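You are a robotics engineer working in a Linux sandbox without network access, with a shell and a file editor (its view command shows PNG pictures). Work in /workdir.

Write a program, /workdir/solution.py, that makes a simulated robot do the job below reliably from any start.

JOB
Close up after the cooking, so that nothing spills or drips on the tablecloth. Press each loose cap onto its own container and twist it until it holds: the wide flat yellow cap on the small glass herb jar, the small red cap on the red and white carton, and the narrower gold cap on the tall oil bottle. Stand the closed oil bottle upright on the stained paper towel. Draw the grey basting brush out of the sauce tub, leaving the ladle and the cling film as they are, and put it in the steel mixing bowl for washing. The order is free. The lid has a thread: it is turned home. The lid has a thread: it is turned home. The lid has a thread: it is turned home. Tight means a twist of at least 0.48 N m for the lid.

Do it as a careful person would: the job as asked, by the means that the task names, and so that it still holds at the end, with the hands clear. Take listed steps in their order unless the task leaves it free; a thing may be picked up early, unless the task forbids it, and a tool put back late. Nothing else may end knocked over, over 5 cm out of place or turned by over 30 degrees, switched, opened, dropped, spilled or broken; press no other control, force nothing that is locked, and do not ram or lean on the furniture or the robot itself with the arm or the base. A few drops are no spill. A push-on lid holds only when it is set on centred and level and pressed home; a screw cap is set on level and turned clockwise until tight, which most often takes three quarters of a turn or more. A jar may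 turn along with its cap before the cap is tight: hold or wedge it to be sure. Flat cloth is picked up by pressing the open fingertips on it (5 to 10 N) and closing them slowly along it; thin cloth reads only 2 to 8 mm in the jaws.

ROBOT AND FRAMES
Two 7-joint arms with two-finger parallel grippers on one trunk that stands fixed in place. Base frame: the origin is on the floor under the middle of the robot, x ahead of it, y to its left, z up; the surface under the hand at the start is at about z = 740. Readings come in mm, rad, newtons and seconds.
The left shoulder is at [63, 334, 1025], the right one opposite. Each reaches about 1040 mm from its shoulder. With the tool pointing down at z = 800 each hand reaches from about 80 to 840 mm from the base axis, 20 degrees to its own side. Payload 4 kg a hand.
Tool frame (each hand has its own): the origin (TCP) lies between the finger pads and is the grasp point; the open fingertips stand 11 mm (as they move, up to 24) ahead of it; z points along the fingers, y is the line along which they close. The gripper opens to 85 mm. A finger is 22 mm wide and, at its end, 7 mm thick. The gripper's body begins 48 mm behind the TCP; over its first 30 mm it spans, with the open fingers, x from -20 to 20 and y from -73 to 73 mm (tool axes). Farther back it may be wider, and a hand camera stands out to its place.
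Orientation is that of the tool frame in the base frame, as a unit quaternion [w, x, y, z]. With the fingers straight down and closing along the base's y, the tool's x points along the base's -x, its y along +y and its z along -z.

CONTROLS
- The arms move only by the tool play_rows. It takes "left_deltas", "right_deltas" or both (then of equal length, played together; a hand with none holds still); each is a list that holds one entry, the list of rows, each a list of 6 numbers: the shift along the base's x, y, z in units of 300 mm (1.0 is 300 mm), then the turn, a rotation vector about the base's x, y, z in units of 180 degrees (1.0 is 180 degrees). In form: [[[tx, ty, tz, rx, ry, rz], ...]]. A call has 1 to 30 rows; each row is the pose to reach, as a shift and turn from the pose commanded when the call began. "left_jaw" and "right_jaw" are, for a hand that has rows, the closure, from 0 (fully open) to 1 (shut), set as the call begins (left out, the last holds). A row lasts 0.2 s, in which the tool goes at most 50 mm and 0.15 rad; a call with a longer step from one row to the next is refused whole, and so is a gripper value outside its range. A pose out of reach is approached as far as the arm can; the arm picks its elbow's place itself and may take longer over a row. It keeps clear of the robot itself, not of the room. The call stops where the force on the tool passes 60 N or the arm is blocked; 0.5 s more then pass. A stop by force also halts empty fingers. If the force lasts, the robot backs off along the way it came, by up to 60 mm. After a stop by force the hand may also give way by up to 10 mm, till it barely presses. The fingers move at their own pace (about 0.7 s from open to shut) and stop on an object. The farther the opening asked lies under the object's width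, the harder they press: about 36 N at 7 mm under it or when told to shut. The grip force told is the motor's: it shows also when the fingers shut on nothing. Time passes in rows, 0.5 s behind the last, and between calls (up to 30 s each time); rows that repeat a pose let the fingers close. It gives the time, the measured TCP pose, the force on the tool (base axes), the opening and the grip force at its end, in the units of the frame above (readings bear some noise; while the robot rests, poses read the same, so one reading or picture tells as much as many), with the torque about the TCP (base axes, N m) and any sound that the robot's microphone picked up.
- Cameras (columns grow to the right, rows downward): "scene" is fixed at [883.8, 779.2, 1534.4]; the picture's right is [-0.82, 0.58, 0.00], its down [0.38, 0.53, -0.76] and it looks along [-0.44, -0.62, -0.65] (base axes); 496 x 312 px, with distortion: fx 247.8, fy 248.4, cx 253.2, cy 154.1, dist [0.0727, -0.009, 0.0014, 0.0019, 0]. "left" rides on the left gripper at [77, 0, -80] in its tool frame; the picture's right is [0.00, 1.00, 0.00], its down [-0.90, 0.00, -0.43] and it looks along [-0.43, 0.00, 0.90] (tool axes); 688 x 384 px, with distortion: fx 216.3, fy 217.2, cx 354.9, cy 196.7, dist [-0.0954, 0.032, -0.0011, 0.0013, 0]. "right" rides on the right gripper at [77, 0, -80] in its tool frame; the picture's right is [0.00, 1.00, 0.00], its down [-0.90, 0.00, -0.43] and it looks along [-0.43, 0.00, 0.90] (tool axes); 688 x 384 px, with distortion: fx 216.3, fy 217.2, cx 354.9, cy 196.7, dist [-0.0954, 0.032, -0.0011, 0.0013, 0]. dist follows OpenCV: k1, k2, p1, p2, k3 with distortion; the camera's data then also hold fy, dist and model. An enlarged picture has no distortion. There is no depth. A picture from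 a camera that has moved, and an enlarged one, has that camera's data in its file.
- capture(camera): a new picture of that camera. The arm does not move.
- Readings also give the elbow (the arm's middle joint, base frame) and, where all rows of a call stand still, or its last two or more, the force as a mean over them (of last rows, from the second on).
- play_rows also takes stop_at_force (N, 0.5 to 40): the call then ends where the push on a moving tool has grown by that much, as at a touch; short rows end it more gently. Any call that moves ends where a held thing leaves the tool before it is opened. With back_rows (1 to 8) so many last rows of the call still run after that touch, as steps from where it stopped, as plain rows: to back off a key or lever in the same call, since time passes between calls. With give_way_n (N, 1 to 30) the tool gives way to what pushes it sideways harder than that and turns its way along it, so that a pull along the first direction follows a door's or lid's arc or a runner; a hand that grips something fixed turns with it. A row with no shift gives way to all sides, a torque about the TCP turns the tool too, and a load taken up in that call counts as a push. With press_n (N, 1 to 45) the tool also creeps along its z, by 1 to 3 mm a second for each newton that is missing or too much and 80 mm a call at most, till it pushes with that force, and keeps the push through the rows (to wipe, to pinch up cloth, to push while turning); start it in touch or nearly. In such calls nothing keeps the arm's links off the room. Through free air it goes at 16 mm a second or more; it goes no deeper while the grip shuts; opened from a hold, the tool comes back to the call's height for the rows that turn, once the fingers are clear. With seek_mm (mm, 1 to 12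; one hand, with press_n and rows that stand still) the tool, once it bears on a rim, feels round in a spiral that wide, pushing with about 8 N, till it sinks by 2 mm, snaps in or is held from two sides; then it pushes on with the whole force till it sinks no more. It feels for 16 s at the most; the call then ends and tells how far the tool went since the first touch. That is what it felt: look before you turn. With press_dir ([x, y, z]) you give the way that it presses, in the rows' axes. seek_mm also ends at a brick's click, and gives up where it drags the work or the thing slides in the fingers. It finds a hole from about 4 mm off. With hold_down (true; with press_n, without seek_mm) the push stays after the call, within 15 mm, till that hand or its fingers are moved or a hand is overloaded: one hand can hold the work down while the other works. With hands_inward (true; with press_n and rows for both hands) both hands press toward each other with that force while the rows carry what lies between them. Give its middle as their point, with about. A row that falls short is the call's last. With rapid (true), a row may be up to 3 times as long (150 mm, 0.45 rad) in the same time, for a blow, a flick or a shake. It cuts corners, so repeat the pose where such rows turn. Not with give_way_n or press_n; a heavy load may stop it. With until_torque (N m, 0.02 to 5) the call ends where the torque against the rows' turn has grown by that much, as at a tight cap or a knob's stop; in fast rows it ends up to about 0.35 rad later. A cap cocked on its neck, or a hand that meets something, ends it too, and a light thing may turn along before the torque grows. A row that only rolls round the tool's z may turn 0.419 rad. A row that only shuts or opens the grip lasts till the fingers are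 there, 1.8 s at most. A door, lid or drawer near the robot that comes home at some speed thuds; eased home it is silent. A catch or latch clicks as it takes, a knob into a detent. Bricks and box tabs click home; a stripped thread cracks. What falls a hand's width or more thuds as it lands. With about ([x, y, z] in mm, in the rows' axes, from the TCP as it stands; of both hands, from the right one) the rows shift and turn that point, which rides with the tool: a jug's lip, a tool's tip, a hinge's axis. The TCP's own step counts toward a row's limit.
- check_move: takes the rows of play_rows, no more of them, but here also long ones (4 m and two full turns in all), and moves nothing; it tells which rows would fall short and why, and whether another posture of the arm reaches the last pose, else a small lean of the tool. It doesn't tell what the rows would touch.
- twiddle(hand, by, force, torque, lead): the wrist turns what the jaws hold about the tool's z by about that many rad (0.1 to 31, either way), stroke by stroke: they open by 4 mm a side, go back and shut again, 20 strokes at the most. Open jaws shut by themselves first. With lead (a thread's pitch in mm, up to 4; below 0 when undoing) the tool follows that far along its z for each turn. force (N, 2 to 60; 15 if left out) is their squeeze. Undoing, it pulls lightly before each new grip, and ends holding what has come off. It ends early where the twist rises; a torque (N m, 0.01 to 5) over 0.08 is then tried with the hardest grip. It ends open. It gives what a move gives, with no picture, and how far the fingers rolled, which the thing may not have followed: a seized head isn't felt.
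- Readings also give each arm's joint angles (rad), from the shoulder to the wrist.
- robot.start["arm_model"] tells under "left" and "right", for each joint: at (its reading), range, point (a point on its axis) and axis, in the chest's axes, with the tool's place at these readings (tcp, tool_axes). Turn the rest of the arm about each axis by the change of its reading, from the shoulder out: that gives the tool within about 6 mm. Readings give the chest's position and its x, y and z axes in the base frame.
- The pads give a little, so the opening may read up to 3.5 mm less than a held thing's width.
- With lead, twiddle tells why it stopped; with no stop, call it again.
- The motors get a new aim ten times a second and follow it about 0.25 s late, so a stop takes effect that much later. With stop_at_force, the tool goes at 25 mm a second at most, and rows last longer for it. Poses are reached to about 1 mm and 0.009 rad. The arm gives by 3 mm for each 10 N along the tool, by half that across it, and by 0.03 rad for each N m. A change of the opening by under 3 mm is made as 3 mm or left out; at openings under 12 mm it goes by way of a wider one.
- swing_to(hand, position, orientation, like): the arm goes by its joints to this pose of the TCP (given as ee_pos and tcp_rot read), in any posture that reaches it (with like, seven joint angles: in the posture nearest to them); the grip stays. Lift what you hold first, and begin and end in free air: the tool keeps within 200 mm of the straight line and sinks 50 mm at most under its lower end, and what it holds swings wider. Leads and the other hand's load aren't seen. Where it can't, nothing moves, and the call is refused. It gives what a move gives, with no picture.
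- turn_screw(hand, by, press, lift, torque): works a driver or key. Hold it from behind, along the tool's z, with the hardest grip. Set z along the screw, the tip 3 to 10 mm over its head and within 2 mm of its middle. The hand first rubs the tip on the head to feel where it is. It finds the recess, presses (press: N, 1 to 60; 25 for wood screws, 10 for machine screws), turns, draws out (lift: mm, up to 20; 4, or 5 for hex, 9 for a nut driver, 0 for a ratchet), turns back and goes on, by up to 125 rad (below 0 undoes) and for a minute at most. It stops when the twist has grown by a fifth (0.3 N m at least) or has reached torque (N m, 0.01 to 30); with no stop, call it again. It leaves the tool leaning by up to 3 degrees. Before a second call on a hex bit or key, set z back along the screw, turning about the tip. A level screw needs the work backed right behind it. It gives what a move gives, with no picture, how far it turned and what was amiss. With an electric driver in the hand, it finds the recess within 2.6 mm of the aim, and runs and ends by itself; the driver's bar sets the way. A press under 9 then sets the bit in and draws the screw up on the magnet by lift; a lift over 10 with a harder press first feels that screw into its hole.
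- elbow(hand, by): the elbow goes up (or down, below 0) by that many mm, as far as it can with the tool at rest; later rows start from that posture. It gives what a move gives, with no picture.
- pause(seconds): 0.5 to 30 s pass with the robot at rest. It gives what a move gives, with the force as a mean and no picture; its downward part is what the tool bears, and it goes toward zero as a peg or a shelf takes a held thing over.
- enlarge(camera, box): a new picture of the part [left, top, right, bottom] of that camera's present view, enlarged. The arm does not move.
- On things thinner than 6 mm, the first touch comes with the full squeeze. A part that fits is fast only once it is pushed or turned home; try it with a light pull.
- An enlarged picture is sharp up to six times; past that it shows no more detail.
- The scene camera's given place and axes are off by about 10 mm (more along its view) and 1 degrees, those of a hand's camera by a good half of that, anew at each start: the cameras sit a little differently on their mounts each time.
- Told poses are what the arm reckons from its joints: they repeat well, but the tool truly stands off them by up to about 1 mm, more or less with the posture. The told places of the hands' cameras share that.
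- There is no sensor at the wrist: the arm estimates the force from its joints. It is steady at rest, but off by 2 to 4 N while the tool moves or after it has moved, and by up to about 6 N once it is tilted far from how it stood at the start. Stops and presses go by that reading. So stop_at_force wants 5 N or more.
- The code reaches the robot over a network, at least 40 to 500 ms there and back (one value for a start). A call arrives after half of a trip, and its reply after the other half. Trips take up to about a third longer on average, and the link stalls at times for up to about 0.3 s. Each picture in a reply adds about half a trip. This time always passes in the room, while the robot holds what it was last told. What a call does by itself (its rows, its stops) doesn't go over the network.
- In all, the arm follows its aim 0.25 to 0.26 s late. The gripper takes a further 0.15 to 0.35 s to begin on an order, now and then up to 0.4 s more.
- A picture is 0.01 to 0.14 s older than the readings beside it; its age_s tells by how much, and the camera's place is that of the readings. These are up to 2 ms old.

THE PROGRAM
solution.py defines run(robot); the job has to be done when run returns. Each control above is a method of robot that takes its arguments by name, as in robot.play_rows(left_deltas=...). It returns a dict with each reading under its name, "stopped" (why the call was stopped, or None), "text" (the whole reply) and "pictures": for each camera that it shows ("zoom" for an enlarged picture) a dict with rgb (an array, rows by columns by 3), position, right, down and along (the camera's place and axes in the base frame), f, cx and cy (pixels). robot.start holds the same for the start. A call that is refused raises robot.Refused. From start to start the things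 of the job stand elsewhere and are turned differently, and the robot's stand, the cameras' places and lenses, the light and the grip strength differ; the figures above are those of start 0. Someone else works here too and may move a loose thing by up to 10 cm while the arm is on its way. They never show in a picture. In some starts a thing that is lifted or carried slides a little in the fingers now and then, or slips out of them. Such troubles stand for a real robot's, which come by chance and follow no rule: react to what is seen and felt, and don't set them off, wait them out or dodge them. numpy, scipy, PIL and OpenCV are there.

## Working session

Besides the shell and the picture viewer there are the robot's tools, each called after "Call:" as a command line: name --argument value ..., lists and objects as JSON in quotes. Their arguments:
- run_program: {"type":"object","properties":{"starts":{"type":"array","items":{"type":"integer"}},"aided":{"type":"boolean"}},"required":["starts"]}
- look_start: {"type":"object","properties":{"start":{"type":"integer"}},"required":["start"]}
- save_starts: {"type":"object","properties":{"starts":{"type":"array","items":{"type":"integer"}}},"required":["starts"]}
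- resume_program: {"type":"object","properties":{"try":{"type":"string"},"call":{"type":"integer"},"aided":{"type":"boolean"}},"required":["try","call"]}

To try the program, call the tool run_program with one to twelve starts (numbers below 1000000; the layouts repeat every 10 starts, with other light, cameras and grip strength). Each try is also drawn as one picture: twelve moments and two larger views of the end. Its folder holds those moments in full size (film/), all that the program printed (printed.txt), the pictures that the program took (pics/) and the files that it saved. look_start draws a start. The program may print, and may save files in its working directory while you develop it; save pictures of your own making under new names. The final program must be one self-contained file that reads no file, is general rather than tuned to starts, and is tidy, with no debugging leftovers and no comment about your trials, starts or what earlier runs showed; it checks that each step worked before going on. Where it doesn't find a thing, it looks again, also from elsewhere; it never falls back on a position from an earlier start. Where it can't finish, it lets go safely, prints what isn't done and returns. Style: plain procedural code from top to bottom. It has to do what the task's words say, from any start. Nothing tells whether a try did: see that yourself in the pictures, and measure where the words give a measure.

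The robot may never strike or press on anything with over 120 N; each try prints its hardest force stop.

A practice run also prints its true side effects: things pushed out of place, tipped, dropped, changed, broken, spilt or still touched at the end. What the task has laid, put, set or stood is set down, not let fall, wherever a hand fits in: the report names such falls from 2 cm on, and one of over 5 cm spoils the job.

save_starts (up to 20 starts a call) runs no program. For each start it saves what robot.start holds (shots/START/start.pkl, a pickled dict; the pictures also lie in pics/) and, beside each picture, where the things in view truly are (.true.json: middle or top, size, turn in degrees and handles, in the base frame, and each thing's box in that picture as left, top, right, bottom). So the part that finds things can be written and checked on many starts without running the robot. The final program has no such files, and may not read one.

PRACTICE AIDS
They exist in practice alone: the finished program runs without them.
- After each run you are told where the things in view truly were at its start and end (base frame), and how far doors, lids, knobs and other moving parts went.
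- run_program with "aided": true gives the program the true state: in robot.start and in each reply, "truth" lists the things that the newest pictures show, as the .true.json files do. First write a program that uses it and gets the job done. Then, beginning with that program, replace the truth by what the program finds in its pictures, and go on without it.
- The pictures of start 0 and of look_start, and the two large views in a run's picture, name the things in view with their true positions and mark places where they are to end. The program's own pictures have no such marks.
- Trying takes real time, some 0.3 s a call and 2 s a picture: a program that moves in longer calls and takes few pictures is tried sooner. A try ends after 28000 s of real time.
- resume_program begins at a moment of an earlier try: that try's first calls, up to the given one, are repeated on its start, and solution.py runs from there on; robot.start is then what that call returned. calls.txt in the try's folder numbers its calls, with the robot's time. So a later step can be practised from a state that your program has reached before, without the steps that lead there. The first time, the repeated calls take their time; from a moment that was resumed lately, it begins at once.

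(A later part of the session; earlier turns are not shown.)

```bash
cd /workdir && ls && cat src/p1_model.py
```

```text
dump.py
e1.py
e2.py
e3.py
e4.py
e5.py
layouts.py
lib.py
m.py
mk.sh
mont.py
pics
runs
shots
solution.py
src
start0
t.py
t2.py
tplan.py
v
vis.py
"""Cap the herb jar, the carton and the oil bottle, stand the bottle on the paper towel and put
the basting brush in the steel bowl.

One hand holds a container from the side while the other sets its cap on and twists it. Things are
found with the hand cameras; every hold and path is checked against a sphere model of both arms.
Units are mm, rad, N and N m, in the base frame.
"""
import cv2
import numpy as np
from scipy.optimize import least_squares
from scipy.spatial.transform import Rotation

TABLE = 740.0
HANDS = ("left", "right")
OTHER = {"left": "right", "right": "left"}
UP = np.array([0.0, 0.0, 1.0])
DOWN = np.diag([-1.0, 1.0, -1.0])
OPEN = 85.0

# Shapes as upright prisms: half length, half width, corner radius, height.
SHAPES = {
    "jar": [(22, 22, 22, 82), (20, 20, 20, 105)],
    "carton": [(38, 24, 0, 123), (16, 16, 16, 137)],
    "bottle": [(31, 31, 10, 200), (26, 26, 20, 220), (17, 17, 17, 293)],
    "yellow cap": [(20, 20, 20, 18)],
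    "red cap": [(14, 14, 14, 11)],
    "gold cap": [(17, 17, 17, 20)],
    "bowl": [(118, 118, 118, 112)],
    "brush": [(100, 25, 20, 175)],
}
CAPS = {"yellow cap": (39.0, 18.0), "red cap": (27.0, 11.0), "gold cap": (33.0, 20.0)}  # diameter, height
CAP_OF = {"jar": "yellow cap", "carton": "red cap", "bottle": "gold cap"}
RIM_HEIGHT = {"jar": 100.0, "carton": 133.0, "bottle": 288.0}
HOLD_HEIGHTS = {"jar": (45, 35, 58), "carton": (70, 50, 90), "bottle": (176, 160, 140)}
# Grips from above: width across the jaws and height of the fingertips.
TOP_GRIPS = {"yellow cap": (39.0, 3.5), "red cap": (27.0, 2.5), "gold cap": (33.0, 3.5),
             "jar": (43.0, 58.0), "carton": (47.0, 92.0), "bottle": (27.0, 245.0)}
GRIP_ROOM = 5.0    # clearance wanted round the hand that grips from above
HOLD_ROOM = 9.0    # and round the two hands while a cap is twisted

S = {}        # the robot, its last readings and what is known of its arms and cameras
THINGS = {}   # name -> [x, y, yaw] of what stands on the table
RANDOM = np.random.default_rng(0)


class Trouble(Exception):
    """A step did not work."""


# ---------------------------------------------------------------- geometry and arm model

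def turned(axis, angle):
    return Rotation.from_rotvec(np.multiply.outer(angle, axis)).as_matrix()


def heading(angle):
    return np.array([np.cos(angle), np.sin(angle), 0.0])


def wrapped(angle, period=2 * np.pi):
    return (angle + period / 2) % period - period / 2


def at(xy, height):
    return np.array([xy[0], xy[1], TABLE + height])


def from_above(yaw, lean=0.0):
    """Fingers down, the camera on the side opposite to heading(yaw), leaning about the closing line."""
    return turned(UP, yaw) @ DOWN @ turned([0, 1, 0], lean)


def from_side(azimuth, dip, camera_up):
    along = heading(azimuth) * np.cos(dip) - UP * np.sin(dip)
    closing = heading(azimuth + (-np.pi / 2 if camera_up else np.pi / 2))
    return np.stack([np.cross(closing, along), closing, along], axis=1)


def tip_length(opening):
    """How far the fingertips stand ahead of the TCP."""
    sine = 0.643 - (OPEN - opening) / 114.3
    return 11.0 + 57.15 * (np.sqrt(1 - sine ** 2) - 0.766)


def load_arms(start):
    chest = np.array(start["chest position"], float)
    for hand in HANDS:
        model = start["arm_model"][hand]
        axes = np.array(model["axis"], float)
        S[hand] = {"at": np.array(model["at"]), "range": np.array(model["range"]),
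                   "points": model["point"] + chest, "axes": axes / np.linalg.norm(axes, axis=1)[:, None],
                   "tcp": model["tcp"] + chest, "tool": np.array(model["tool_axes"]).T,
                   "camera": np.zeros(6), "load": None}


def forward(hand, q):
    """TCP places, tool axes, joint places and joint axes for a batch of postures."""
    arm, q = S[hand], np.atleast_2d(q)
    rot, shift = np.tile(np.eye(3), (len(q), 1, 1)), np.zeros((len(q), 3))
    points, axes = [], []
    for i in range(7):
        points.append(rot @ arm["points"][i] + shift)
        axes.append(rot @ arm["axes"][i])
        rot = rot @ turned(arm["axes"][i], q[:, i] - arm["at"][i])
        shift = points[-1] - rot @ arm["points"][i]
    return rot @ arm["tcp"] + shift, rot @ arm["tool"], np.stack(points, 1), np.stack(axes, 1)


def inverse(hand, pos, rot, seeds, steps=30):
    """Postures near the seeds that reach the pose, and which of them do."""
    q, limits = np.atleast_2d(np.array(seeds, float)), S[hand]["range"]
    for _ in range(steps):
        tcp, tool, points, axes = forward(hand, q)
        error = np.hstack([(pos - tcp) / 300, Rotation.from_matrix(rot @ tool.transpose(0, 2, 1)).as_rotvec()])
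        if np.abs(error).max() < 1e-4:
            break
        jac = np.concatenate([np.cross(axes, tcp[:, None] - points) / 300, axes], 2)
        step = (jac @ np.linalg.solve(jac.transpose(0, 2, 1) @ jac + 1e-3 * np.eye(6), error[..., None]))[..., 0]
        step *= np.minimum(1, 0.5 / (np.abs(step).max(1, keepdims=True) + 1e-9))
        q = np.clip(q + step, limits[:, 0] + 0.1, limits[:, 1] - 0.1)
    return q, np.abs(error).max(1) < 2e-3


def postures(hand, pos, rot):
    """Elbow-up postures that reach the pose, those farthest from the joints' ends first."""
    arm = S[hand]
    wrist = pos - 310 * rot[:, 2] - arm["points"][1]
    if not 260 < np.linalg.norm(wrist) < 722:
        return np.zeros((0, 7))
    first = arm["axes"][0][2] * np.arctan2(wrist[1], wrist[0])
    seeds = [[first + swivel, 0.6, -swivel, 1.5, roll, bend, last] for swivel in (0, -0.7, 0.7)
             for roll, bend in ((0, 1.2), (1.4, 1), (-1.4, 1), (1.4, -1), (-1.4, -1), (0, -1)) for last in (-1.6, 1.6)]
    q, good = inverse(hand, pos, rot, seeds)
    q = q[good]
    spread = (q - arm["range"].mean(1)) / (np.ptp(arm["range"], axis=1) / 2)
    cost = (spread[:, :6] ** 4).sum(1) + 0.3 * spread[:, 6] ** 8 + 0.4 * q[:, 2] ** 2 + 0.05 * q[:, 4] ** 2
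    return q[np.argsort(cost)]


# ---------------------------------------------------------------- clearances

def hand_spheres(opening):
    """Rows of x, y, z, radius in the tool frame; the first FINGER_SPHERES rows are the fingers."""
    tip, half = tip_length(opening), opening / 2
    knuckle = 61 - (OPEN - opening) / 7
    rows = [(x, side * (half + 6), tip - back, 6.5) for side in (-1, 1) for x in (-5.5, 5.5) for back in (6.5, 18, 31)]
    rows += [(x, side * ((half + 17) * (1 - f) + knuckle * f), (tip - 49) * (1 - f) - 80 * f, 13)
             for side in (-1, 1) for x in (-8, 8) for f in (0, 0.5, 1)]
    rows += [(0, y, -67, 20) for y in (-15, 15)] + [(0, y, -88, 21) for y in (-28, 28)]
    rows += [(x, y, -112, 17) for x, y in ((22, 0), (-22, 0), (16, 16), (16, -16), (-16, 16), (-16, -16))]
    rows += [(85, 0, -100, 21), (55, 0, -115, 14), (-43, 0, -97, 17), (-43, 0, -112, 17)]
    rows += [(60, y, -154, 23) for y in (-27, 0, 27)]
    rows += [(0, 0, z, r) for z, r in ((-128, 40), (-160, 40), (-195, 39), (-230, 40), (-270, 46), (-310, 58))]
    return np.array(rows, float)


FINGER_SPHERES = 24


def placed(spheres, pos, rot):
    """Tool-frame spheres at a batch of poses."""
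    pos, rot = np.reshape(pos, (-1, 3)), np.reshape(rot, (-1, 3, 3))
    centres = pos[:, None] + spheres[:, :3] @ rot.transpose(0, 2, 1)
    return np.concatenate([centres, np.broadcast_to(spheres[:, 3:], centres.shape[:2] + (1,))], 2)


def arm_spheres(hand, q, opening):
    """Spheres of the hand, its load, the forearm, the upper arm and the arm's foot."""
    tcp, tool, points, _ = forward(hand, q)
    own = hand_spheres(opening)
    if S[hand]["load"] is not None:
        own = np.vstack([own, S[hand]["load"]])
    parts = [placed(own, tcp, tool)]
    for a, b, count, radius in ((5, 3, 7, 50), (3, 1, 8, 58), (1, 0, 2, 58)):
        f = np.linspace(1, 0, count, endpoint=False)[:, None]
        centres = points[:, None, a] * (1 - f) + points[:, None, b] * f
        parts.append(np.concatenate([centres, np.full(centres.shape[:2] + (1,), radius)], 2))
    return np.concatenate(parts, 1)


def prisms(names):
    return [tuple(THINGS[name]) + shape for name in names if name in THINGS for shape in SHAPES.get(name, ())]


def body_spheres(name):
    """Spheres that fill a container standing at the origin."""
    if name == "carton":
        return np.array([(x, y, z, 16) for x in (-24, 0, 24) for y in (-10, 10) for z in (16, 40, 64, 88, 112)], float)
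    if name == "jar":
        return np.array([(0, 0, z, 23) for z in (14, 30, 50, 70, 85)], float)
    body = [(x, y, z, 21) for x in (-12, 12) for y in (-12, 12) for z in range(18, 200, 28)]
    return np.array(body + [(0, 0, z, 19) for z in (215, 240, 260, 278)], float)


def surroundings():
    """The mast, the arms' feet and the dishes that stand beyond the bare strip of the table."""
    x, y = THINGS.get("towel", (400, 240))[:2]
    return [(-40, 0, 0, 55, 45, 40, 900), (60, 330, 0, 48, 48, 48, 160), (60, -330, 0, 48, 48, 48, 160),
            (x + 620, y - 1000, 0, 490, 1000, 0, 20), (x + 615, y + 375, 0, 500, 500, 0, 150),
            (x + 380, y + 600, 0, 500, 500, 0, 110), (x + 900, 0, 0, 450, 2000, 0, 260),
            (x + 650, y - 1300, 0, 500, 500, 0, 130)]


def gap_to_prisms(spheres, shapes):
    """Least distance between the spheres of each pose and the prisms."""
    gap = np.full(len(spheres), 1e3)
    for x, y, yaw, long, wide, corner, height in shapes:
        dx, dy = spheres[..., 0] - x, spheres[..., 1] - y
        u = np.abs(dx * np.cos(yaw) + dy * np.sin(yaw)) - long + corner
        v = np.abs(dy * np.cos(yaw) - dx * np.sin(yaw)) - wide + corner
        flat = np.hypot(np.maximum(u, 0), np.maximum(v, 0)) + np.minimum(np.maximum(u, v), 0) - corner
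        above = spheres[..., 2] - TABLE - height
        distance = np.where((flat > 0) & (above > 0), np.hypot(flat, above), np.maximum(flat, above))
        gap = np.minimum(gap, (distance - spheres[..., 3]).min(1))
    return gap


def gap_to_room(spheres, without=(), table=True):
    gap = gap_to_prisms(spheres, prisms(name for name in THINGS if name not in without) + surroundings())
    return np.minimum(gap, (spheres[..., 2] - spheres[..., 3]).min(1) - TABLE) if table else gap


def gap_between(spheres, others):
    """Least distance between the spheres of each pose and one set of other spheres."""
    a, b = spheres[..., :3], others[:, :3]
    squared = (a ** 2).sum(-1)[..., None] + (b ** 2).sum(-1) - 2 * a @ b.T
    return (np.sqrt(np.maximum(squared, 0)) - spheres[..., 3:] - others[:, 3]).min((1, 2))


def arm_gap(hand, q, opening, others=None, without=(), table=True):
    """Clearance of postures from the room, from the arm's own shoulder and from the other arm."""
    spheres = arm_spheres(hand, q, opening)
    gap = gap_to_room(spheres[:, :-2], without, table)
    gap = np.minimum(gap, gap_between(spheres[:, :-17], spheres[0, -2:]))
    return gap if others is None else np.minimum(gap, gap_between(spheres, others))
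```

```bash
cd /workdir && cat src/p2_plan.py src/p3_move.py
```

```text
# ---------------------------------------------------------------- planning

def joint_line(a, b):
    return np.linspace(a, b, int(np.abs(b - a).max() / 0.04) + 2)


def plan_path(hand, start, goal, opening, others):
    """Postures to pass through from start to goal, keeping well clear except near the two ends."""
    ends = arm_gap(hand, [start, goal], opening, others)

    def free(a, b):
        line = joint_line(a, b)
        need = np.minimum(30, np.minimum(ends[0] - 3 + 25 * np.abs(line - start).max(1),
                                         ends[1] - 3 + 25 * np.abs(line - goal).max(1)))
        return all(np.all(arm_gap(hand, line[part], opening, others) > need[part])
                   for part in (slice(None, None, 5), slice(None)))

    limits = S[hand]["range"] + [0.1, -0.1]
    trees = [[[start]], [[goal]]]
    if free(start, goal):
        return [goal]
    for attempt in range(400):
        mine, theirs = trees[attempt % 2], trees[1 - attempt % 2]
        branch = mine[RANDOM.integers(len(mine))]
        via = branch[-1] + RANDOM.uniform(0, 0.6) * (theirs[0][0] - branch[-1]) + RANDOM.normal(0, 0.35, 7)
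        via = np.clip(via, limits[:, 0], limits[:, 1])
        if not free(branch[-1], via):
            continue
        mine.append(branch + [via])
        for far in sorted(theirs, key=lambda b: np.abs(b[-1] - via).sum())[:2]:
            if free(via, far[-1]):
                path = (mine[-1] + far[::-1])[::1 - 2 * (attempt % 2)]
                short = [0]
                while short[-1] < len(path) - 1:
                    short.append(next(j for j in range(len(path) - 1, short[-1], -1)
                                      if j == short[-1] + 1 or free(path[short[-1]], path[j])))
                return [path[j] for j in short[1:]]
    return None


def follow(hand, q, points, rot):
    """Postures that take the tool from q through the points in straight lines, or None."""
    line = [q]
    for point in points:
        q, good = inverse(hand, point, rot, q)
        if not good[0] or np.abs(q[0] - line[-1]).max() > 0.8:
            return None
        line.append(q[0])
    return np.array(line)


def plan_top_grip(name, need):
    """A grip from straight above by the right hand, with that much room: its pose and posture, or None."""
    width, tips = TOP_GRIPS[name]
    yaws = THINGS[name][2] + np.array([0, np.pi]) if name == "carton" else np.radians(np.arange(0, 360, 10))
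    line = at(THINGS[name], tips + tip_length(width)) + np.linspace(0, 120, 7)[:, None] * UP
    rots = from_above(yaws)
    spheres = placed(hand_spheres(width + 18), np.tile(line, (len(yaws), 1)), np.repeat(rots, 7, 0))
    gaps = gap_to_room(spheres, (name,), table=False).reshape(-1, 7).min(1)
    for k in np.argsort(-np.minimum(gaps, 25) + 2 * np.cos(yaws)):
        if gaps[k] >= need:
            for q in postures("right", line[0], rots[k])[:3]:
                way = follow("right", q, line[2::2], rots[k])
                if way is not None and np.abs(way[:, 6]).max() < 2.8 and \
                        arm_gap("right", way, width + 18, without=(name,), table=False).min() >= need - 1:
                    return {"pos": line[0], "before": line[-1], "rot": rots[k], "yaw": yaws[k], "q": way[-1],
                            "opening": width + 18}
    return None


def twist_sweep(name):
    """The right arm's postures over the container, round the last joint clockwise, and their spheres."""
    diameter = CAPS[CAP_OF[name]][0]
    pos = at(THINGS[name], RIM_HEIGHT[name] - 12 + tip_length(diameter))
    for q in postures("right", pos, from_above(np.pi))[:1]:
        sweep = np.tile(q, (37, 1))
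        sweep[:, 6] = np.linspace(-2.7, 2.7, 37) * -S["right"]["axes"][0][2]
        spheres = arm_spheres("right", sweep, diameter + 12)
        return sweep, spheres[:, :-17], gap_to_room(spheres[:, :-2], (name, CAP_OF[name]))
    return None


def plan_twist(sweep, others, least):
    """The best free stroke of that sweep beside the holding hand: first posture, yaw and length, or None."""
    q, spheres, gaps = sweep
    gaps, best = np.minimum(gaps, gap_between(spheres, others)), None
    for need in (least + 12, least + 8, least + 4, least):
        for first, end in np.flatnonzero(np.diff(np.r_[0, gaps > need, 0])).reshape(-1, 2):
            steps = min(end - first - 1, 16)
            score = min(steps, 12) * 1.5 + need - least
            if steps >= 6 and (best is None or score > best["score"]):
                first += (end - first - 1 - steps) // 2
                tool = forward("right", q[first])[1][0]
                best = {"q": q[first], "yaw": np.arctan2(-tool[1, 0], -tool[0, 0]), "stroke": 0.15 * steps,
                        "score": score}
    return best


def side_grips(name, need):
    """Grips from the left side that the hand alone has room for, the best first."""
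    yaw, cap = THINGS[name][2], CAP_OF[name]
    if name == "jar":
        sides = [(azimuth, 43.0) for azimuth in np.radians(np.arange(-150, -15, 15))]
    else:
        widths = (47.0, 75.0) if name == "carton" else (62.0, 62.0)
        sides = [(yaw + k * np.pi / 2, widths[k % 2]) for k in range(4) if np.sin(yaw + k * np.pi / 2) < -0.3]
    grips = []
    for azimuth, width in sides:
        opening = min(OPEN, width + 26)
        kinds = [(rank, height, dip, up, back, rise) for rank, height in enumerate(HOLD_HEIGHTS[name])
                 for dip in (0.1, 0.3, 0.5) for up in (True, False) for back, rise in ((80, 25), (60, 70), (25, 110))]
        rots = np.array([from_side(azimuth, dip, up) for _, _, dip, up, _, _ in kinds])
        lines = np.array([at(THINGS[name], height) - rot[:, 2] * (tip_length(width) - 15)
                          + np.linspace(0, 1, 6)[:, None] * (UP * rise - heading(azimuth) * back)
                          for (_, height, _, _, back, rise), rot in zip(kinds, rots)])
        spheres = placed(hand_spheres(opening), lines, np.repeat(rots, 6, 0))
        gaps = np.minimum(gap_to_room(spheres, (name, cap)), gap_to_prisms(spheres[:, FINGER_SPHERES:], prisms([name])) + 6)
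        gaps = np.minimum(gaps.reshape(-1, 6).min(1), gap_to_prisms(spheres[5::6], prisms([name])) + 6)
        gaps = np.minimum(gaps, gap_to_room(placed(hand_spheres(width), lines[:, 0], rots), (name, cap)))
        for (rank, _, dip, up, _, rise), rot, line, gap in zip(kinds, rots, lines, gaps):
            if gap >= need:
                merit = min(gap, 22) - 10 * abs(dip - (0.3 if name == "bottle" else 0)) - rise / 30 - 1.5 * rank - 3 * (not up) - 9 * np.sin(azimuth) \
                    - (6 if width > 70 else 0)
                grips.append((merit, line, rot, width, opening))
    return sorted(grips, key=lambda grip: -grip[0])


def plan_hold(name, need):
    """A side grip by the left hand that leaves the right hand room to twist the cap, or None."""
    grips, without = side_grips(name, need), (name, CAP_OF[name])
    sweep = twist_sweep(name) if grips else None
    if sweep is None:
        return None
    pairs = []
    for grip in grips[:150]:
        twist = plan_twist(sweep, placed(hand_spheres(grip[3]), grip[1][0], grip[2])[0], need)
        if twist is not None:
            pairs.append((grip[0] + twist["score"],) + grip[1:])
    tried = []
    for score, line, rot, width, opening in sorted(pairs, key=lambda pair: -pair[0]):
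        if len(tried) > 14 or sum(rot.tobytes() == key for key in tried) > 1:
            continue
        tried.append(rot.tobytes())
        for q in postures("left", line[0], rot)[:5]:
            way = follow("left", q, line[1:], rot)
            if way is None or arm_gap("left", way, opening, without=without).min() < need - 1 \
                    or gap_to_room(arm_spheres("left", way, opening)[:, -17:-2]).min() < 25:
                continue
            twist = plan_twist(sweep, arm_spheres("left", q, width)[0], need)
            if twist is not None:
                return {"pos": line[0], "before": line[-1], "rot": rot, "q": way[-1], "width": width,
                        "opening": opening, "twist": twist, "score": score}
    return None


def plan_carry(hand, q, name, width, goal, spins, lifts):
    """Tool poses that carry a gripped container upright to the goal, as low and as straight as can be."""
    tcp, tool = (part[0] for part in forward(hand, q)[:2])
    start, body = at(THINGS[name], 0), body_spheres(name)
    routes = []
    vias = [(start + at(goal, 0)) / 2] + [at((x, y), 0) for x in np.arange(250, 640, 25)
                                          for y in np.linspace(start[1], goal[1], 7)]
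    for lift in lifts:
        for spin in spins:
            for via in vias:
                length = np.linalg.norm(via - start) + np.linalg.norm(via - at(goal, 0))
                routes.append((length + 12 * lift + 60 * abs(spin), lift, spin, via))
    for _, lift, spin, via in sorted(routes, key=lambda route: route[0]):
        legs = [np.linspace(a, b, int(np.linalg.norm(b - a) / 15) + 2)[1:] for a, b in ((start, via), (via, at(goal, 0)))]
        feet = np.vstack([start] + legs) + lift * UP
        spun = turned(UP, np.linspace(0, spin, len(feet)))
        tcps, tools = feet + spun @ (tcp - start), spun @ tool
        spheres = np.concatenate([placed(body, feet, spun @ turned(UP, THINGS[name][2])),
                                  placed(hand_spheres(width), tcps, tools)], 1)
        gaps = gap_to_room(spheres, (name,), table=False)
        steps = np.arange(len(feet))
        if np.any(gaps < np.minimum(10, np.minimum(gaps[0] - 1.5 + steps, gaps[-1] - 1.5 + steps[::-1]))) or gaps[-1] < 2:
            continue
        way = [q]
        for pos, rot in zip(tcps[::2], tools[::2]):
            step, good = inverse(hand, pos, rot, way[-1])
            if not good[0] or np.abs(step[0] - way[-1]).max() > 0.7:
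                break
            way.append(step[0])
        else:
            if gap_to_room(arm_spheres(hand, way, width)[:, -17:-2], (name,)).min() > 15:
                return {"tcps": tcps, "tools": tools, "lift": lift, "spin": spin}
    return None


def free_places(name):
    """Places and turns for a container on bare table, near and roomy ones first."""
    x, y, yaw = THINGS[name]
    others = [n for n in THINGS if n != name]
    shifts = np.array([(dx, dy) for dx in range(-200, 201, 20) for dy in range(-240, 461, 20)], float)
    shifts = shifts[x + shifts[:, 0] >= min(x, THINGS["towel"][0] - 100)]
    feet, places = np.c_[shifts + (x, y), np.full(len(shifts), TABLE)], []
    for spin in [0] + ([wrapped(np.radians(80) - yaw, np.pi)] if name == "carton" else []):
        body = placed(body_spheres(name), feet, np.tile(turned(UP, yaw + spin), (len(feet), 1, 1)))
        gaps = gap_to_prisms(body, prisms(others) + surroundings())
        costs = np.hypot(*shifts.T) + 15 * abs(spin)
        for other in others:
            if other in CAP_OF or other in CAPS:
                costs += 1.2 * np.maximum((110 if other in CAP_OF else 85) - gap_to_prisms(body, prisms([other])), 0)
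        kept = []
        for k in np.argsort(costs):
            if gaps[k] > 16 and all(np.hypot(*(shifts[k] - shifts[j])) > 15 + len(kept) * 1.5 for j in kept):
                kept.append(k)
        places += [(costs[k], [feet[k, 0], feet[k, 1], yaw + spin]) for k in kept if np.any(shifts[k]) or abs(spin) > 0.2]
    return sorted(places)


def plan_shift(name, grip, place, lifts):
    q = follow("right", grip["q"], [grip["pos"]], grip["rot"])
    spin = wrapped(place[2] - THINGS[name][2])
    return None if q is None else plan_carry("right", q[-1], name, TOP_GRIPS[name][0], place, [spin], lifts)


def plan_room(name):
    """Which container to move where so that this one and its cap can be worked on: name and place, or None."""
    cap = CAP_OF[name]
    cap_is_free = plan_top_grip(cap, GRIP_ROOM) is not None
    spot = np.array([[list(at(THINGS[name if cap_is_free else cap], 10)) + [0]]])
    near = {mover: gap_to_prisms(spot, prisms([mover]))[0] for mover in CAP_OF}
    grips = {mover: plan_top_grip(mover, GRIP_ROOM) for mover in CAP_OF if near[mover] < 250}
    moves = sorted((cost + 0.5 * max(near[mover], 0), mover, place) for mover in grips if grips[mover]
                   for cost, place in free_places(mover))
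    partial = []
    for cost, mover, place in moves[:70]:
        home, THINGS[mover] = THINGS[mover], place
        frees_cap = plan_top_grip(cap, GRIP_ROOM + 2) is not None
        solves = frees_cap and plan_hold(name, HOLD_ROOM + 2) is not None
        gain = min(gap_to_prisms(spot, prisms([mover]))[0], 120) - near[mover]
        THINGS[mover] = home
        if solves and plan_shift(mover, grips[mover], place, (5, 30)):
            return mover, place
        if solves or (gain > 30 and not (cap_is_free and mover == name)):
            partial.append((cost - 300 * frees_cap - 3 * gain, mover, place))
    for lifts in ((5, 30), (150,)):
        for _, mover, place in sorted(partial)[:8]:
            if plan_shift(mover, grips[mover], place, lifts):
                return mover, place
    return None


# ---------------------------------------------------------------- moving

def act(control, **arguments):
    S["now"] = getattr(S["robot"], control)(**arguments)
    return S["now"]


def pose(hand):
    w, x, y, z = S["now"][hand + "_tcp_rot"]
    return np.array(S["now"][hand + "_ee_pos"], float), Rotation.from_quat([x, y, z, w]).as_matrix()


def joints(hand):
    return np.array(S["now"][hand + "_joint angles"], float)


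def width(hand):
    return S["now"][hand + "_width"]


def other_arm(hand):
    return arm_spheres(OTHER[hand], joints(OTHER[hand]), width(OTHER[hand]))[0]


def play(hand, rows, **options):
    return act("play_rows", **{hand + "_deltas": [np.asarray(rows, float).tolist()]}, **options)


def set_jaws(hand, opening):
    """Drive the fingers to that opening; 0 grips with full force."""
    play(hand, np.zeros((1, 6)), **{hand + "_jaw": float(np.clip(1 - opening / OPEN, 0, 1))})
    return width(hand)


def travel(hand, points, rots, pace=30.0, **options):
    """Take the tool through the poses in straight lines, at pace mm a row; returns why it stopped, or None."""
    pos, rot = pose(hand)
    stations = []
    for point, goal in zip(points, rots):
        turn = Rotation.from_matrix(goal @ rot.T).as_rotvec()
        count = int(max(np.linalg.norm(point - pos) / pace, np.linalg.norm(turn) / min(0.13, pace / 200))) + 1
        stations += [(pos + f * (point - pos), Rotation.from_rotvec(f * turn).as_matrix() @ rot)
                     for f in np.arange(1, count + 1) / count]
        pos, rot = point, goal
    pos, rot = pose(hand)
    for first in range(0, len(stations), 30):
        part = stations[first:first + 30]
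        reply = play(hand, [np.r_[(p - pos) / 300, Rotation.from_matrix(r @ rot.T).as_rotvec() / np.pi]
                            for p, r in part], **options)
        pos, rot = part[-1]
        if reply["stopped"]:
            return reply["stopped"]
        if np.linalg.norm(pose(hand)[0] - pos) > 12:
            return "the arm fell short"
    return None


def move(hand, pos, rot=None, pace=30.0, **options):
    """A straight move that must not meet anything."""
    stopped = travel(hand, [np.asarray(pos, float)], [pose(hand)[1] if rot is None else rot], pace, **options)
    if stopped:
        raise Trouble(f"{hand} hand: {stopped}")


def settle(hand, pos, rot):
    """Take out what is left of the way to a pose."""
    for _ in range(3):
        now, tool = pose(hand)
        if np.linalg.norm(now - pos) < 0.45 and Rotation.from_matrix(rot @ tool.T).magnitude() < 0.004:
            break
        move(hand, pos, rot)


def hop(hand, pos, rot, q, splits=2):
    """One swing by the joints, in halves if the arm refuses it whole."""
    x, y, z, w = Rotation.from_matrix(rot).as_quat().tolist()
    try:
        reply = act("swing_to", hand=hand, position=np.asarray(pos, float).tolist(), orientation=[w, x, y, z],
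                    like=q.tolist())
    except S["robot"].Refused as refusal:
        if not splits:
            raise Trouble(f"{hand} hand: {refusal}")
        half = (joints(hand) + q) / 2
        hop(hand, *(part[0] for part in forward(hand, half)[:2]), half, splits - 1)
        return hop(hand, pos, rot, q, splits - 1)
    if reply["stopped"]:
        raise Trouble(f"{hand} hand: {reply['stopped']}")


def free_posture(hand, pos, rot, need=15.0):
    """A posture for that pose that is clear of everything, preferably near the present one, or None."""
    found = postures(hand, pos, rot)[:8]
    if len(found):
        gaps = arm_gap(hand, found, width(hand), other_arm(hand))
        costs = np.arange(len(found)) * 0.15 + np.abs(found - joints(hand)).max(1) - np.minimum(gaps, 40) / 40
        for k in np.argsort(costs):
            if gaps[k] > need:
                return found[k]
    return None


def go(hand, pos, rot, q=None):
    """Bring a hand to a pose through free air, round the other arm and all that stands on the table."""
    q = free_posture(hand, pos, rot) if q is None else q
    path = None if q is None else plan_path(hand, joints(hand), q, width(hand), other_arm(hand))
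    if path is None:
        raise Trouble(f"the {hand} hand has no free way to {np.round(pos)}")
    stops, last = [], joints(hand)
    for corner in path:
        tcps = forward(hand, np.linspace(last, corner, 9))[0]
        bulge = np.linalg.norm(tcps - np.linspace(tcps[0], tcps[-1], 9), axis=1).max()
        stops += list(np.linspace(last, corner, int(np.sqrt(bulge / 30)) + 2)[1:])
        last = corner
    for stop in stops[:-1]:
        hop(hand, *(part[0] for part in forward(hand, stop)[:2]), stop)
    hop(hand, pos, rot, q)


def park(hand):
    go(hand, np.array([400.0, 370.0 if hand == "left" else -420.0, 1160.0]), from_above(np.pi))
```

```bash
cd /workdir && cat src/p4_truth.py src/p5_steps.py; cat layouts.py; cat tplan.py
```

```text
# truth stubs
TR = {}
def truth():
    for t in S["now"].get("truth", []):
        n = {"spice jar": "jar", "passata carton": "carton", "olive oil bottle": "bottle", "stained paper towel": "towel",
             "steel mixing bowl": "bowl", "basting brush": "brush"}.get(t["name"])
        if t["name"] == "lid":
            n = min(CAPS, key=lambda c: abs(CAPS[c][0] - t["size"][0]))
        if n: TR[n] = t
    return TR
def tpos(n):
    t = truth()[n]
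    return [t["centre"][0], t["centre"][1], np.radians(t.get("yaw") or 0)]
def save(p, tag):
    import pickle
    S["n"] = S.get("n", 0) + 1
    pickle.dump({"pic": p, "truth": dict(truth()), "pose": {h: pose(h) for h in HANDS}}, open(f"d{S['n']:03d}_{tag.replace(' ', '')}.pkl", "wb"))
def log(tag, h="right"):
    r = S["now"]; R = pose(h)[1]
    ex = [l for l in r['text'].split('\n') if not l.startswith(('left_', 'right_', 'time_s', 'chest', 'left joints', 'right joints', 'stopped'))]
    print(tag, h[0], r['time_s'], r[h + '_ee_pos'], 'yaw %.2f' % np.arctan2(-R[1, 0], -R[0, 0]), 'F', r[h + '_wrist_force'], 'Tz', r['right_torque'][2], r['left_torque'][2],
          'w', r[h + '_width'], r[h + '_grip_force'], 'q7', r[h + '_joint angles'][6], (r['stopped'] or '')[:90], ex)

def project(picture, points):
    d = np.asarray(points, float) - picture["position"]
    depth = np.maximum(d @ picture["along"], 1.0)
    x, y = d @ picture["right"] / depth, d @ picture["down"] / depth
    if picture.get("dist") is not None:
        k1, k2, p1, p2, _ = picture["dist"]
        r2 = np.minimum(x * x + y * y, 4.0)
        gain = 1 + k1 * r2 + k2 * r2 * r2
        x, y = x * gain + 2 * p1 * x * y + p2 * (r2 + 2 * x * x), y * gain + p1 * (r2 + 2 * y * y) + 2 * p2 * x * y
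    return np.stack([picture["cx"] + picture["f"] * x, picture["cy"] + picture.get("fy", picture["f"]) * y], -1)

def capture(hand, tag):
    p = act("capture", camera=hand)["pictures"][hand]; save(p, tag); return p

def enlarge(hand, point, span, tag):
    pos, rot = pose(hand)
    lens = dict(S["lens"][hand], position=pos + rot @ [77, 0, -80], right=rot @ [0, 1, 0], down=rot @ [-.903, 0, -.429], along=rot @ [-.429, 0, .903])
    u, v = project(lens, point)
    half = max(span / 2 * lens["f"] / ((point - lens["position"]) @ lens["along"]), 32)
    box = [int(np.clip(a, 0, b)) for a, b in zip((u - half * 1.3, v - half, u + half * 1.3, v + half), (688, 384) * 2)]
    p = act("enlarge", camera=hand, box=box)["pictures"]["zoom"]; save(p, tag); return p

def hover(hand, point, heights, yaws=None):
    here = np.arctan2(-pose(hand)[1][1, 0], -pose(hand)[1][0, 0])
    for height in heights:
        for yaw in (here + np.array([0, .5, -.5, 1, -1, 1.6, -1.6, 2.3, -2.3, 3.14]) if yaws is None else yaws):
            rot = from_above(yaw)
            pos = point + UP * height - rot @ [77, 0, -80]
            if gap_to_room(placed(hand_spheres(width(hand)), pos, rot))[0] > 25:
                q = free_posture(hand, pos, rot, 25)
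                if q is not None and abs(q[6]) < 2.6:
                    return go(hand, pos, rot, q)
    raise Trouble("no place to look from")

def locate(name):
    height = CAPS[name][1] if name in CAPS else RIM_HEIGHT[name]
    hover("right", at(THINGS[name], height), (240, 300, 400) if name != "bottle" else (190, 240))
    enlarge("right", at(THINGS[name], height), 110, name)
    THINGS[name] = tpos(name)

def survey():
    park("left")
    for y in (-480, -260, -40):
        go("right", np.array([410., y, 1150]), from_above(np.pi)); capture("right", "survey")
    capture("left", "surveyl")
    truth()
    dx, dy = np.array(tpos("towel")[:2]) - (358, 238)
    for n, y in zip(CAPS, (20, -80, -200)):
        TR.setdefault(n, {"centre": [330 + dx, y + dy, 0]})
    for n in list(CAPS) + list(CAP_OF) + ["towel", "bowl"]:
        THINGS[n] = tpos(n)


# ---------------------------------------------------------------- steps

def grip_from_above(name):
    """The right hand grips a cap or a container; returns the plan that it followed."""
    grip = plan_top_grip(name, GRIP_ROOM - 2)
    if grip is None:
        raise Trouble(f"no room to grip the {name}")
    set_jaws("right", grip["opening"])
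    go("right", grip["before"], grip["rot"], grip["q"])
    move("right", grip["pos"] + 35 * UP, grip["rot"])
    settle("right", grip["pos"] + 35 * UP, grip["rot"])
    move("right", grip["pos"], grip["rot"], stop_at_force=12)
    settle("right", grip["pos"], grip["rot"])
    got = set_jaws("right", 0 if name != "carton" else 42)
    log("grip " + name)
    if abs(got - TOP_GRIPS[name][0]) > 4.5:
        raise Trouble(f"the {name} is not in the fingers")
    return grip


def carry(hand, name, route, goal):
    """Lift a gripped container, carry it along the route and stand it down."""
    move(hand, route["tcps"][0], route["tools"][0], pace=15)
    log("lifted " + name, hand)
    stopped = travel(hand, route["tcps"][1:], route["tools"][1:], pace=20)
    log("carried " + name, hand)
    if stopped:
        raise Trouble(f"carrying the {name}: {stopped}")
    if route["lift"] > 20:
        move(hand, route["tcps"][-1] - (route["lift"] - 15) * UP, route["tools"][-1], pace=15)
    travel(hand, [route["tcps"][-1] - (route["lift"] + 4) * UP], [route["tools"][-1]], pace=2, stop_at_force=8)
    log("stood " + name, hand)
    THINGS[name] = [goal[0], goal[1], THINGS[name][2] + route["spin"]]


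def shift(name, place):
    """Move a container along the table with the right hand."""
    locate(name)
    grip = grip_from_above(name)
    spin = wrapped(place[2] - THINGS[name][2], np.pi if name == "carton" else 1e-9)
    route = plan_carry("right", joints("right"), name, TOP_GRIPS[name][0], place, [spin], (5, 30, 150))
    if route is not None:
        carry("right", name, route, place)
    set_jaws("right", grip["opening"])
    move("right", pose("right")[0] + 120 * UP)
    locate(name)


def hold(name, plan):
    set_jaws("left", plan["opening"])
    go("left", plan["before"], plan["rot"], plan["q"])
    move("left", plan["pos"], plan["rot"], stop_at_force=15)
    log("around " + name, "left")
    got = set_jaws("left", plan["width"] - 5 if name == "carton" else 0)
    log("hold " + name, "left")
    if abs(got - plan["width"]) > 4.5:
        raise Trouble(f"the left hand is not on the {name}")


def roll(angle, pace, **options):
    """Turn the right hand clockwise about the upright."""
    count = int(abs(angle) / pace) + 1
    return play("right", [[0, 0, 0, 0, 0, -angle * (k + 1) / count / np.pi] for k in range(count)], **options)


def tool_yaw():
    rot = pose("right")[1]
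    return np.arctan2(-rot[1, 0], -rot[0, 0])


def screw_on(name, twist):
    cap = CAP_OF[name]
    diameter, tips = TOP_GRIPS[cap]
    rot = from_above(twist["yaw"])
    on_rim = at(THINGS[name], RIM_HEIGHT[name] + tips + tip_length(diameter)) + np.r_[S.get("off", (0, 0)), 0]
    q = inverse("right", on_rim + 60 * UP, rot, twist["q"])[0][0]
    go("right", on_rim + 60 * UP, rot, q)
    move("right", on_rim + 5 * UP, rot, pace=20)
    settle("right", on_rim + 5 * UP, rot)
    log("over")
    enlarge("left", at(THINGS[name], RIM_HEIGHT[name]), 80, "side " + name)
    enlarge("right", on_rim - 10 * UP, 70, "inhand " + name)
    travel("right", [on_rim - 16 * UP], [rot], pace=2, stop_at_force=8)
    log("touch %.1f" % (on_rim[2] - pose("right")[0][2]))
    play("right", np.zeros((6, 6)), press_n=10)
    log("press %.1f" % (on_rim[2] - pose("right")[0][2]))
    if on_rim[2] - pose("right")[0][2] < 3:
        play("right", np.zeros((2, 6)), press_n=10, seek_mm=5)
        log("seek %.1f" % (on_rim[2] - pose("right")[0][2]))
    print(truth().get(cap), truth().get(name))
    total = 0
    for stroke in range(10):
        before = tool_yaw()
        reply = roll(twist["stroke"], 0.1, until_torque=0.35)
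        total += wrapped(before - tool_yaw())
        log("stroke %.2f %.1f" % (total, on_rim[2] - pose("right")[0][2]))
        if reply["stopped"]:
            break
        set_jaws("right", diameter + 10)
        roll(-twist["stroke"], 0.3)
        set_jaws("right", 0)
    for k in range(10):
        roll(0.035, 0.02)
        log("tighten")
    print(truth().get(cap), truth().get(name))
    enlarge("left", at(THINGS[name], RIM_HEIGHT[name]), 80, "closed " + name)
    set_jaws("right", diameter + 12)
    move("right", pose("right")[0] + 80 * UP)


def close(name, plan):
    cap = CAP_OF[name]
    locate(cap)
    grip = grip_from_above(cap)
    enlarge("right", at(THINGS[cap], CAPS[cap][1]), 70, "gripped " + cap)
    del THINGS[cap]
    S["right"]["load"] = np.array([[0, 0, 15.0, 21]])
    move("right", grip["before"], grip["rot"])
    log("lifted " + cap)
    locate(name)
    plan = plan_hold(name, HOLD_ROOM - 2)
    z = plan["rot"][:, 2]
    print(f"hold {name} az{np.degrees(np.arctan2(z[1], z[0])):.0f} dip{np.degrees(np.arcsin(-z[2])):.0f} {'up' if plan['rot'][2, 0] > 0 else 'dn'} z{plan['pos'][2] - 740:.0f} w{plan['width']:.0f} st{plan['twist']['stroke']:.1f} yaw {plan['twist']['yaw']:.2f}")
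    hover("right", at(THINGS[name], RIM_HEIGHT[name]), (240,) if name != "bottle" else (190,), plan["twist"]["yaw"] - np.array([0, .5, 1, -.5]))
    hold(name, plan)
    locate(name)
    S["right"]["load"] = None
    screw_on(name, plan["twist"])
    if name == "bottle":
        park("right")
        azimuth = np.arctan2(z[1], z[0])
        route = plan_carry("left", joints("left"), name, 62, THINGS["towel"], np.radians([-90, -110, -130]) - azimuth, (8, 32, 150))
        carry("left", name, route, THINGS["towel"])
    set_jaws("left", plan["opening"])
    pos, rot = pose("left")
    move("left", pos + rot @ plan["rot"].T @ (plan["before"] - plan["pos"]))
    park("left")


def move_brush():
    x, y, yaw = tpos("brush")
    axis = heading(yaw)
    neck = np.array([x, y, 840.0]) - 48 * axis
    rot = from_above(yaw)
    set_jaws("left", 44)
    for d in (-45, 30):
        go("left", neck + 140 * UP + d * axis + heading(yaw + np.pi / 2) * d, rot); capture("left", "brush"); enlarge("left", neck, 200, "brushz")
    pos = neck + (tip_length(23) - 4) * UP
    move("left", pos + 40 * UP, rot)
    move("left", pos, rot, stop_at_force=6)
    set_jaws("left", 0); log("brush", "left")
    move("left", pos + 130 * UP, rot, pace=15)
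    enlarge("left", neck + 130 * UP, 200, "brushheld")
    print(truth()["brush"])
    swap = np.array([450.0, 20.0, 1020.0])
    move("left", swap, from_above(-np.pi / 2), pace=25); log("swap", "left")
    print(truth()["brush"])
    handle = swap + [0, -125, -tip_length(23) + 4 - 7]
    rot = from_above(np.pi / 2, 0.55)
    print(rot)
    set_jaws("right", 44)
    pos = handle - rot[:, 2] * (tip_length(10) - 12)
    go("right", pos - 70 * rot[:, 2], rot); capture("right", "swap")
    move("right", pos, rot, stop_at_force=8)
    set_jaws("right", 0); log("handle")
    set_jaws("left", 50)
    move("left", swap + [0, 20, 80]); capture("right", "handed"); capture("left", "handedl")
    print(truth()["brush"])
    park("left")
    bowl = at(THINGS["bowl"], 0)
    slope = 0.56
    along = np.array([0, -np.cos(slope), np.sin(slope)])
    rim = bowl + [0, -111, 110 + 6]
    grip_at = rim + 25 * along
    rot = from_above(np.pi / 2, 0.55 - slope - 0.05)
    pos = grip_at - rot[:, 2] * (tip_length(10) - 12)
    move("right", pos + 150 * UP, rot, pace=25); capture("right", "overbowl")
    print(truth()["brush"])
    move("right", pos + 25 * UP, rot, pace=20)
    travel("right", [pos], [rot], pace=3, stop_at_force=6); log("bowl"); capture("right", "inbowl")
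    print(truth()["brush"])
    set_jaws("right", 40)
    move("right", pos + 100 * UP); capture("right", "released")
    print(truth()["brush"])


def run(robot):
    S.update(robot=robot, now=robot.start, lens={hand: robot.start["pictures"][hand] for hand in HANDS})
    load_arms(robot.start)
    truth()
    for n in CAP_OF: THINGS[n] = tpos(n)
    survey()
    todo = ["jar", "carton", "bottle"]
    while todo:
        for name in todo[:2] if len(todo) > 2 else todo[:1]:
            plan = plan_top_grip(CAP_OF[name], GRIP_ROOM) and plan_hold(name, HOLD_ROOM)
            if plan:
                close(name, plan)
                todo.remove(name)
                break
        else:
            room = plan_room(todo[0])
            print("room", room)
            shift(*room)
    move_brush()
import numpy as np
SH=[(0,0),(100,-50),(50,50),(0,-50),(50,50),(0,0),(0,0),(100,0),(50,50),(50,0)]
LAY=[((337,-285,-173),(419,-215,0),(244,-149),(313,-490)),((508,-356,-141),(519,-216,-134),(368,-206),(419,-608)),((441,-223,-81),(373,-86,-9),(316,14),(357,-475)),((268,-439,-24),(390,-132,-89),(248,-180),(348,-651)),((370,-230,86),(308,-64,167),(444,-62),(392,-478)),((286,-297,-30),(404,-38,-120),(248,-51),(315,-559)),((334,-276,14),(271,-173,-79),(388,-91),(353,-538)),((526,-240,-84),(349,-287,-158),(530,-122),(428,-612)),((435,-233,-164),(460,-90,0),(319,-84),(385,-477)),((377,-314,20),(460,-140,0),(378,-140),(397,-516))]
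def base(dx,dy): return {'yellow cap':[330+dx,20+dy,0],'red cap':[330+dx,-80+dy,0],'gold cap':[330+dx,-200+dy,0],'towel':[358+dx,238+dy,0]}
def layout(i):
    if i<10:
        b,c,j,w=LAY[i]; T=base(*SH[i])
        T.update(bottle=[b[0],b[1],np.radians(b[2])],carton=[c[0],c[1],np.radians(c[2])],jar=[*j,0],bowl=[*w,0]); return T
    import m
    rg=np.random.default_rng(i); dx,dy=rg.choice([0,50,100]),rg.choice([-50,0,50])
    while True:
        T=base(dx,dy); ok=True
        for n,xr,yr,r in (('bowl',(300,350),(-600,-490),115),('bottle',(265,430),(-390,-240),38),('carton',(248,420),(-290,-30),0),('jar',(244,430),(-200,-30),22)):
            p=[rg.uniform(*xr)+dx,rg.uniform(*yr)+dy,rg.uniform(-3.14,3.14)]
            sp=[[p[0],p[1],745,r]] if r else [[p[0]+k*15*np.cos(p[2]),p[1]+k*15*np.sin(p[2]),745,25] for k in(-1,1)]
            sh=[tuple(T[k])+m.SHAPES[k][0][:3]+(500,) for k in T if k in m.SHAPES]
            if m.gap_to_prisms(np.array([sp],float),sh)[0]<16: ok=False;break
            T[n]=p
        if ok: return T
import sys,os,time,pickle
os.system('cat src/p1_model.py src/p2_plan.py > m.py')
import m,numpy as np
from layouts import *
m.load_arms(pickle.load(open('shots/0/start.pkl','rb')))
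NEED=10
for i in range(int(sys.argv[1]),int(sys.argv[2])):
    m.THINGS.clear(); m.THINGS.update(layout(i)); out=f'{i}: '; t=time.time()
    todo=['jar','carton','bottle']; moves=0
    while todo:
        for n in todo:
            if n=='bottle' and len(todo)>1: continue
            g,h=m.plan_top_grip(m.CAP_OF[n],m.GRIP_ROOM),m.plan_hold(n,m.HOLD_ROOM)
            if g and h: break
        else:
            n=todo[0]; r=m.plan_room(n); moves+=1
            if r is None or moves>5: out+=f'| {n} STUCK'; break
            out+=f"| for {n} ({bool(m.plan_top_grip(m.CAP_OF[n],m.GRIP_ROOM))}) MOVE {r[0]} {np.round(np.subtract(r[1],m.THINGS[r[0]]),1)} "; m.THINGS[r[0]]=r[1]; continue
        z=h['rot'][:,2]
        out+=f"| {n} az{np.degrees(np.arctan2(z[1],z[0])):.0f} dip{np.degrees(np.arcsin(-z[2])):.0f} {'up' if h['rot'][2,0]>0 else 'dn'} z{h['pos'][2]-740:.0f} w{h['width']:.0f} st{h['twist']['stroke']:.1f} "
        todo.remove(n); del m.THINGS[m.CAP_OF[n]]
        if n=='bottle':
            q=m.follow('left',h['q'],[h['pos']],h['rot'])[-1]; az=np.arctan2(z[1],z[0])
            c=m.plan_carry('left',q,'bottle',62,m.THINGS['towel'],[np.radians(a)-az for a in (-90,-110,-130)],(8,32,150))
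            out+='carry '+(f"{c['lift']} {np.degrees(c['spin']):.0f}" if c else 'NONE')
    print(out,'%.0fs'%(time.time()-t),flush=True)
```

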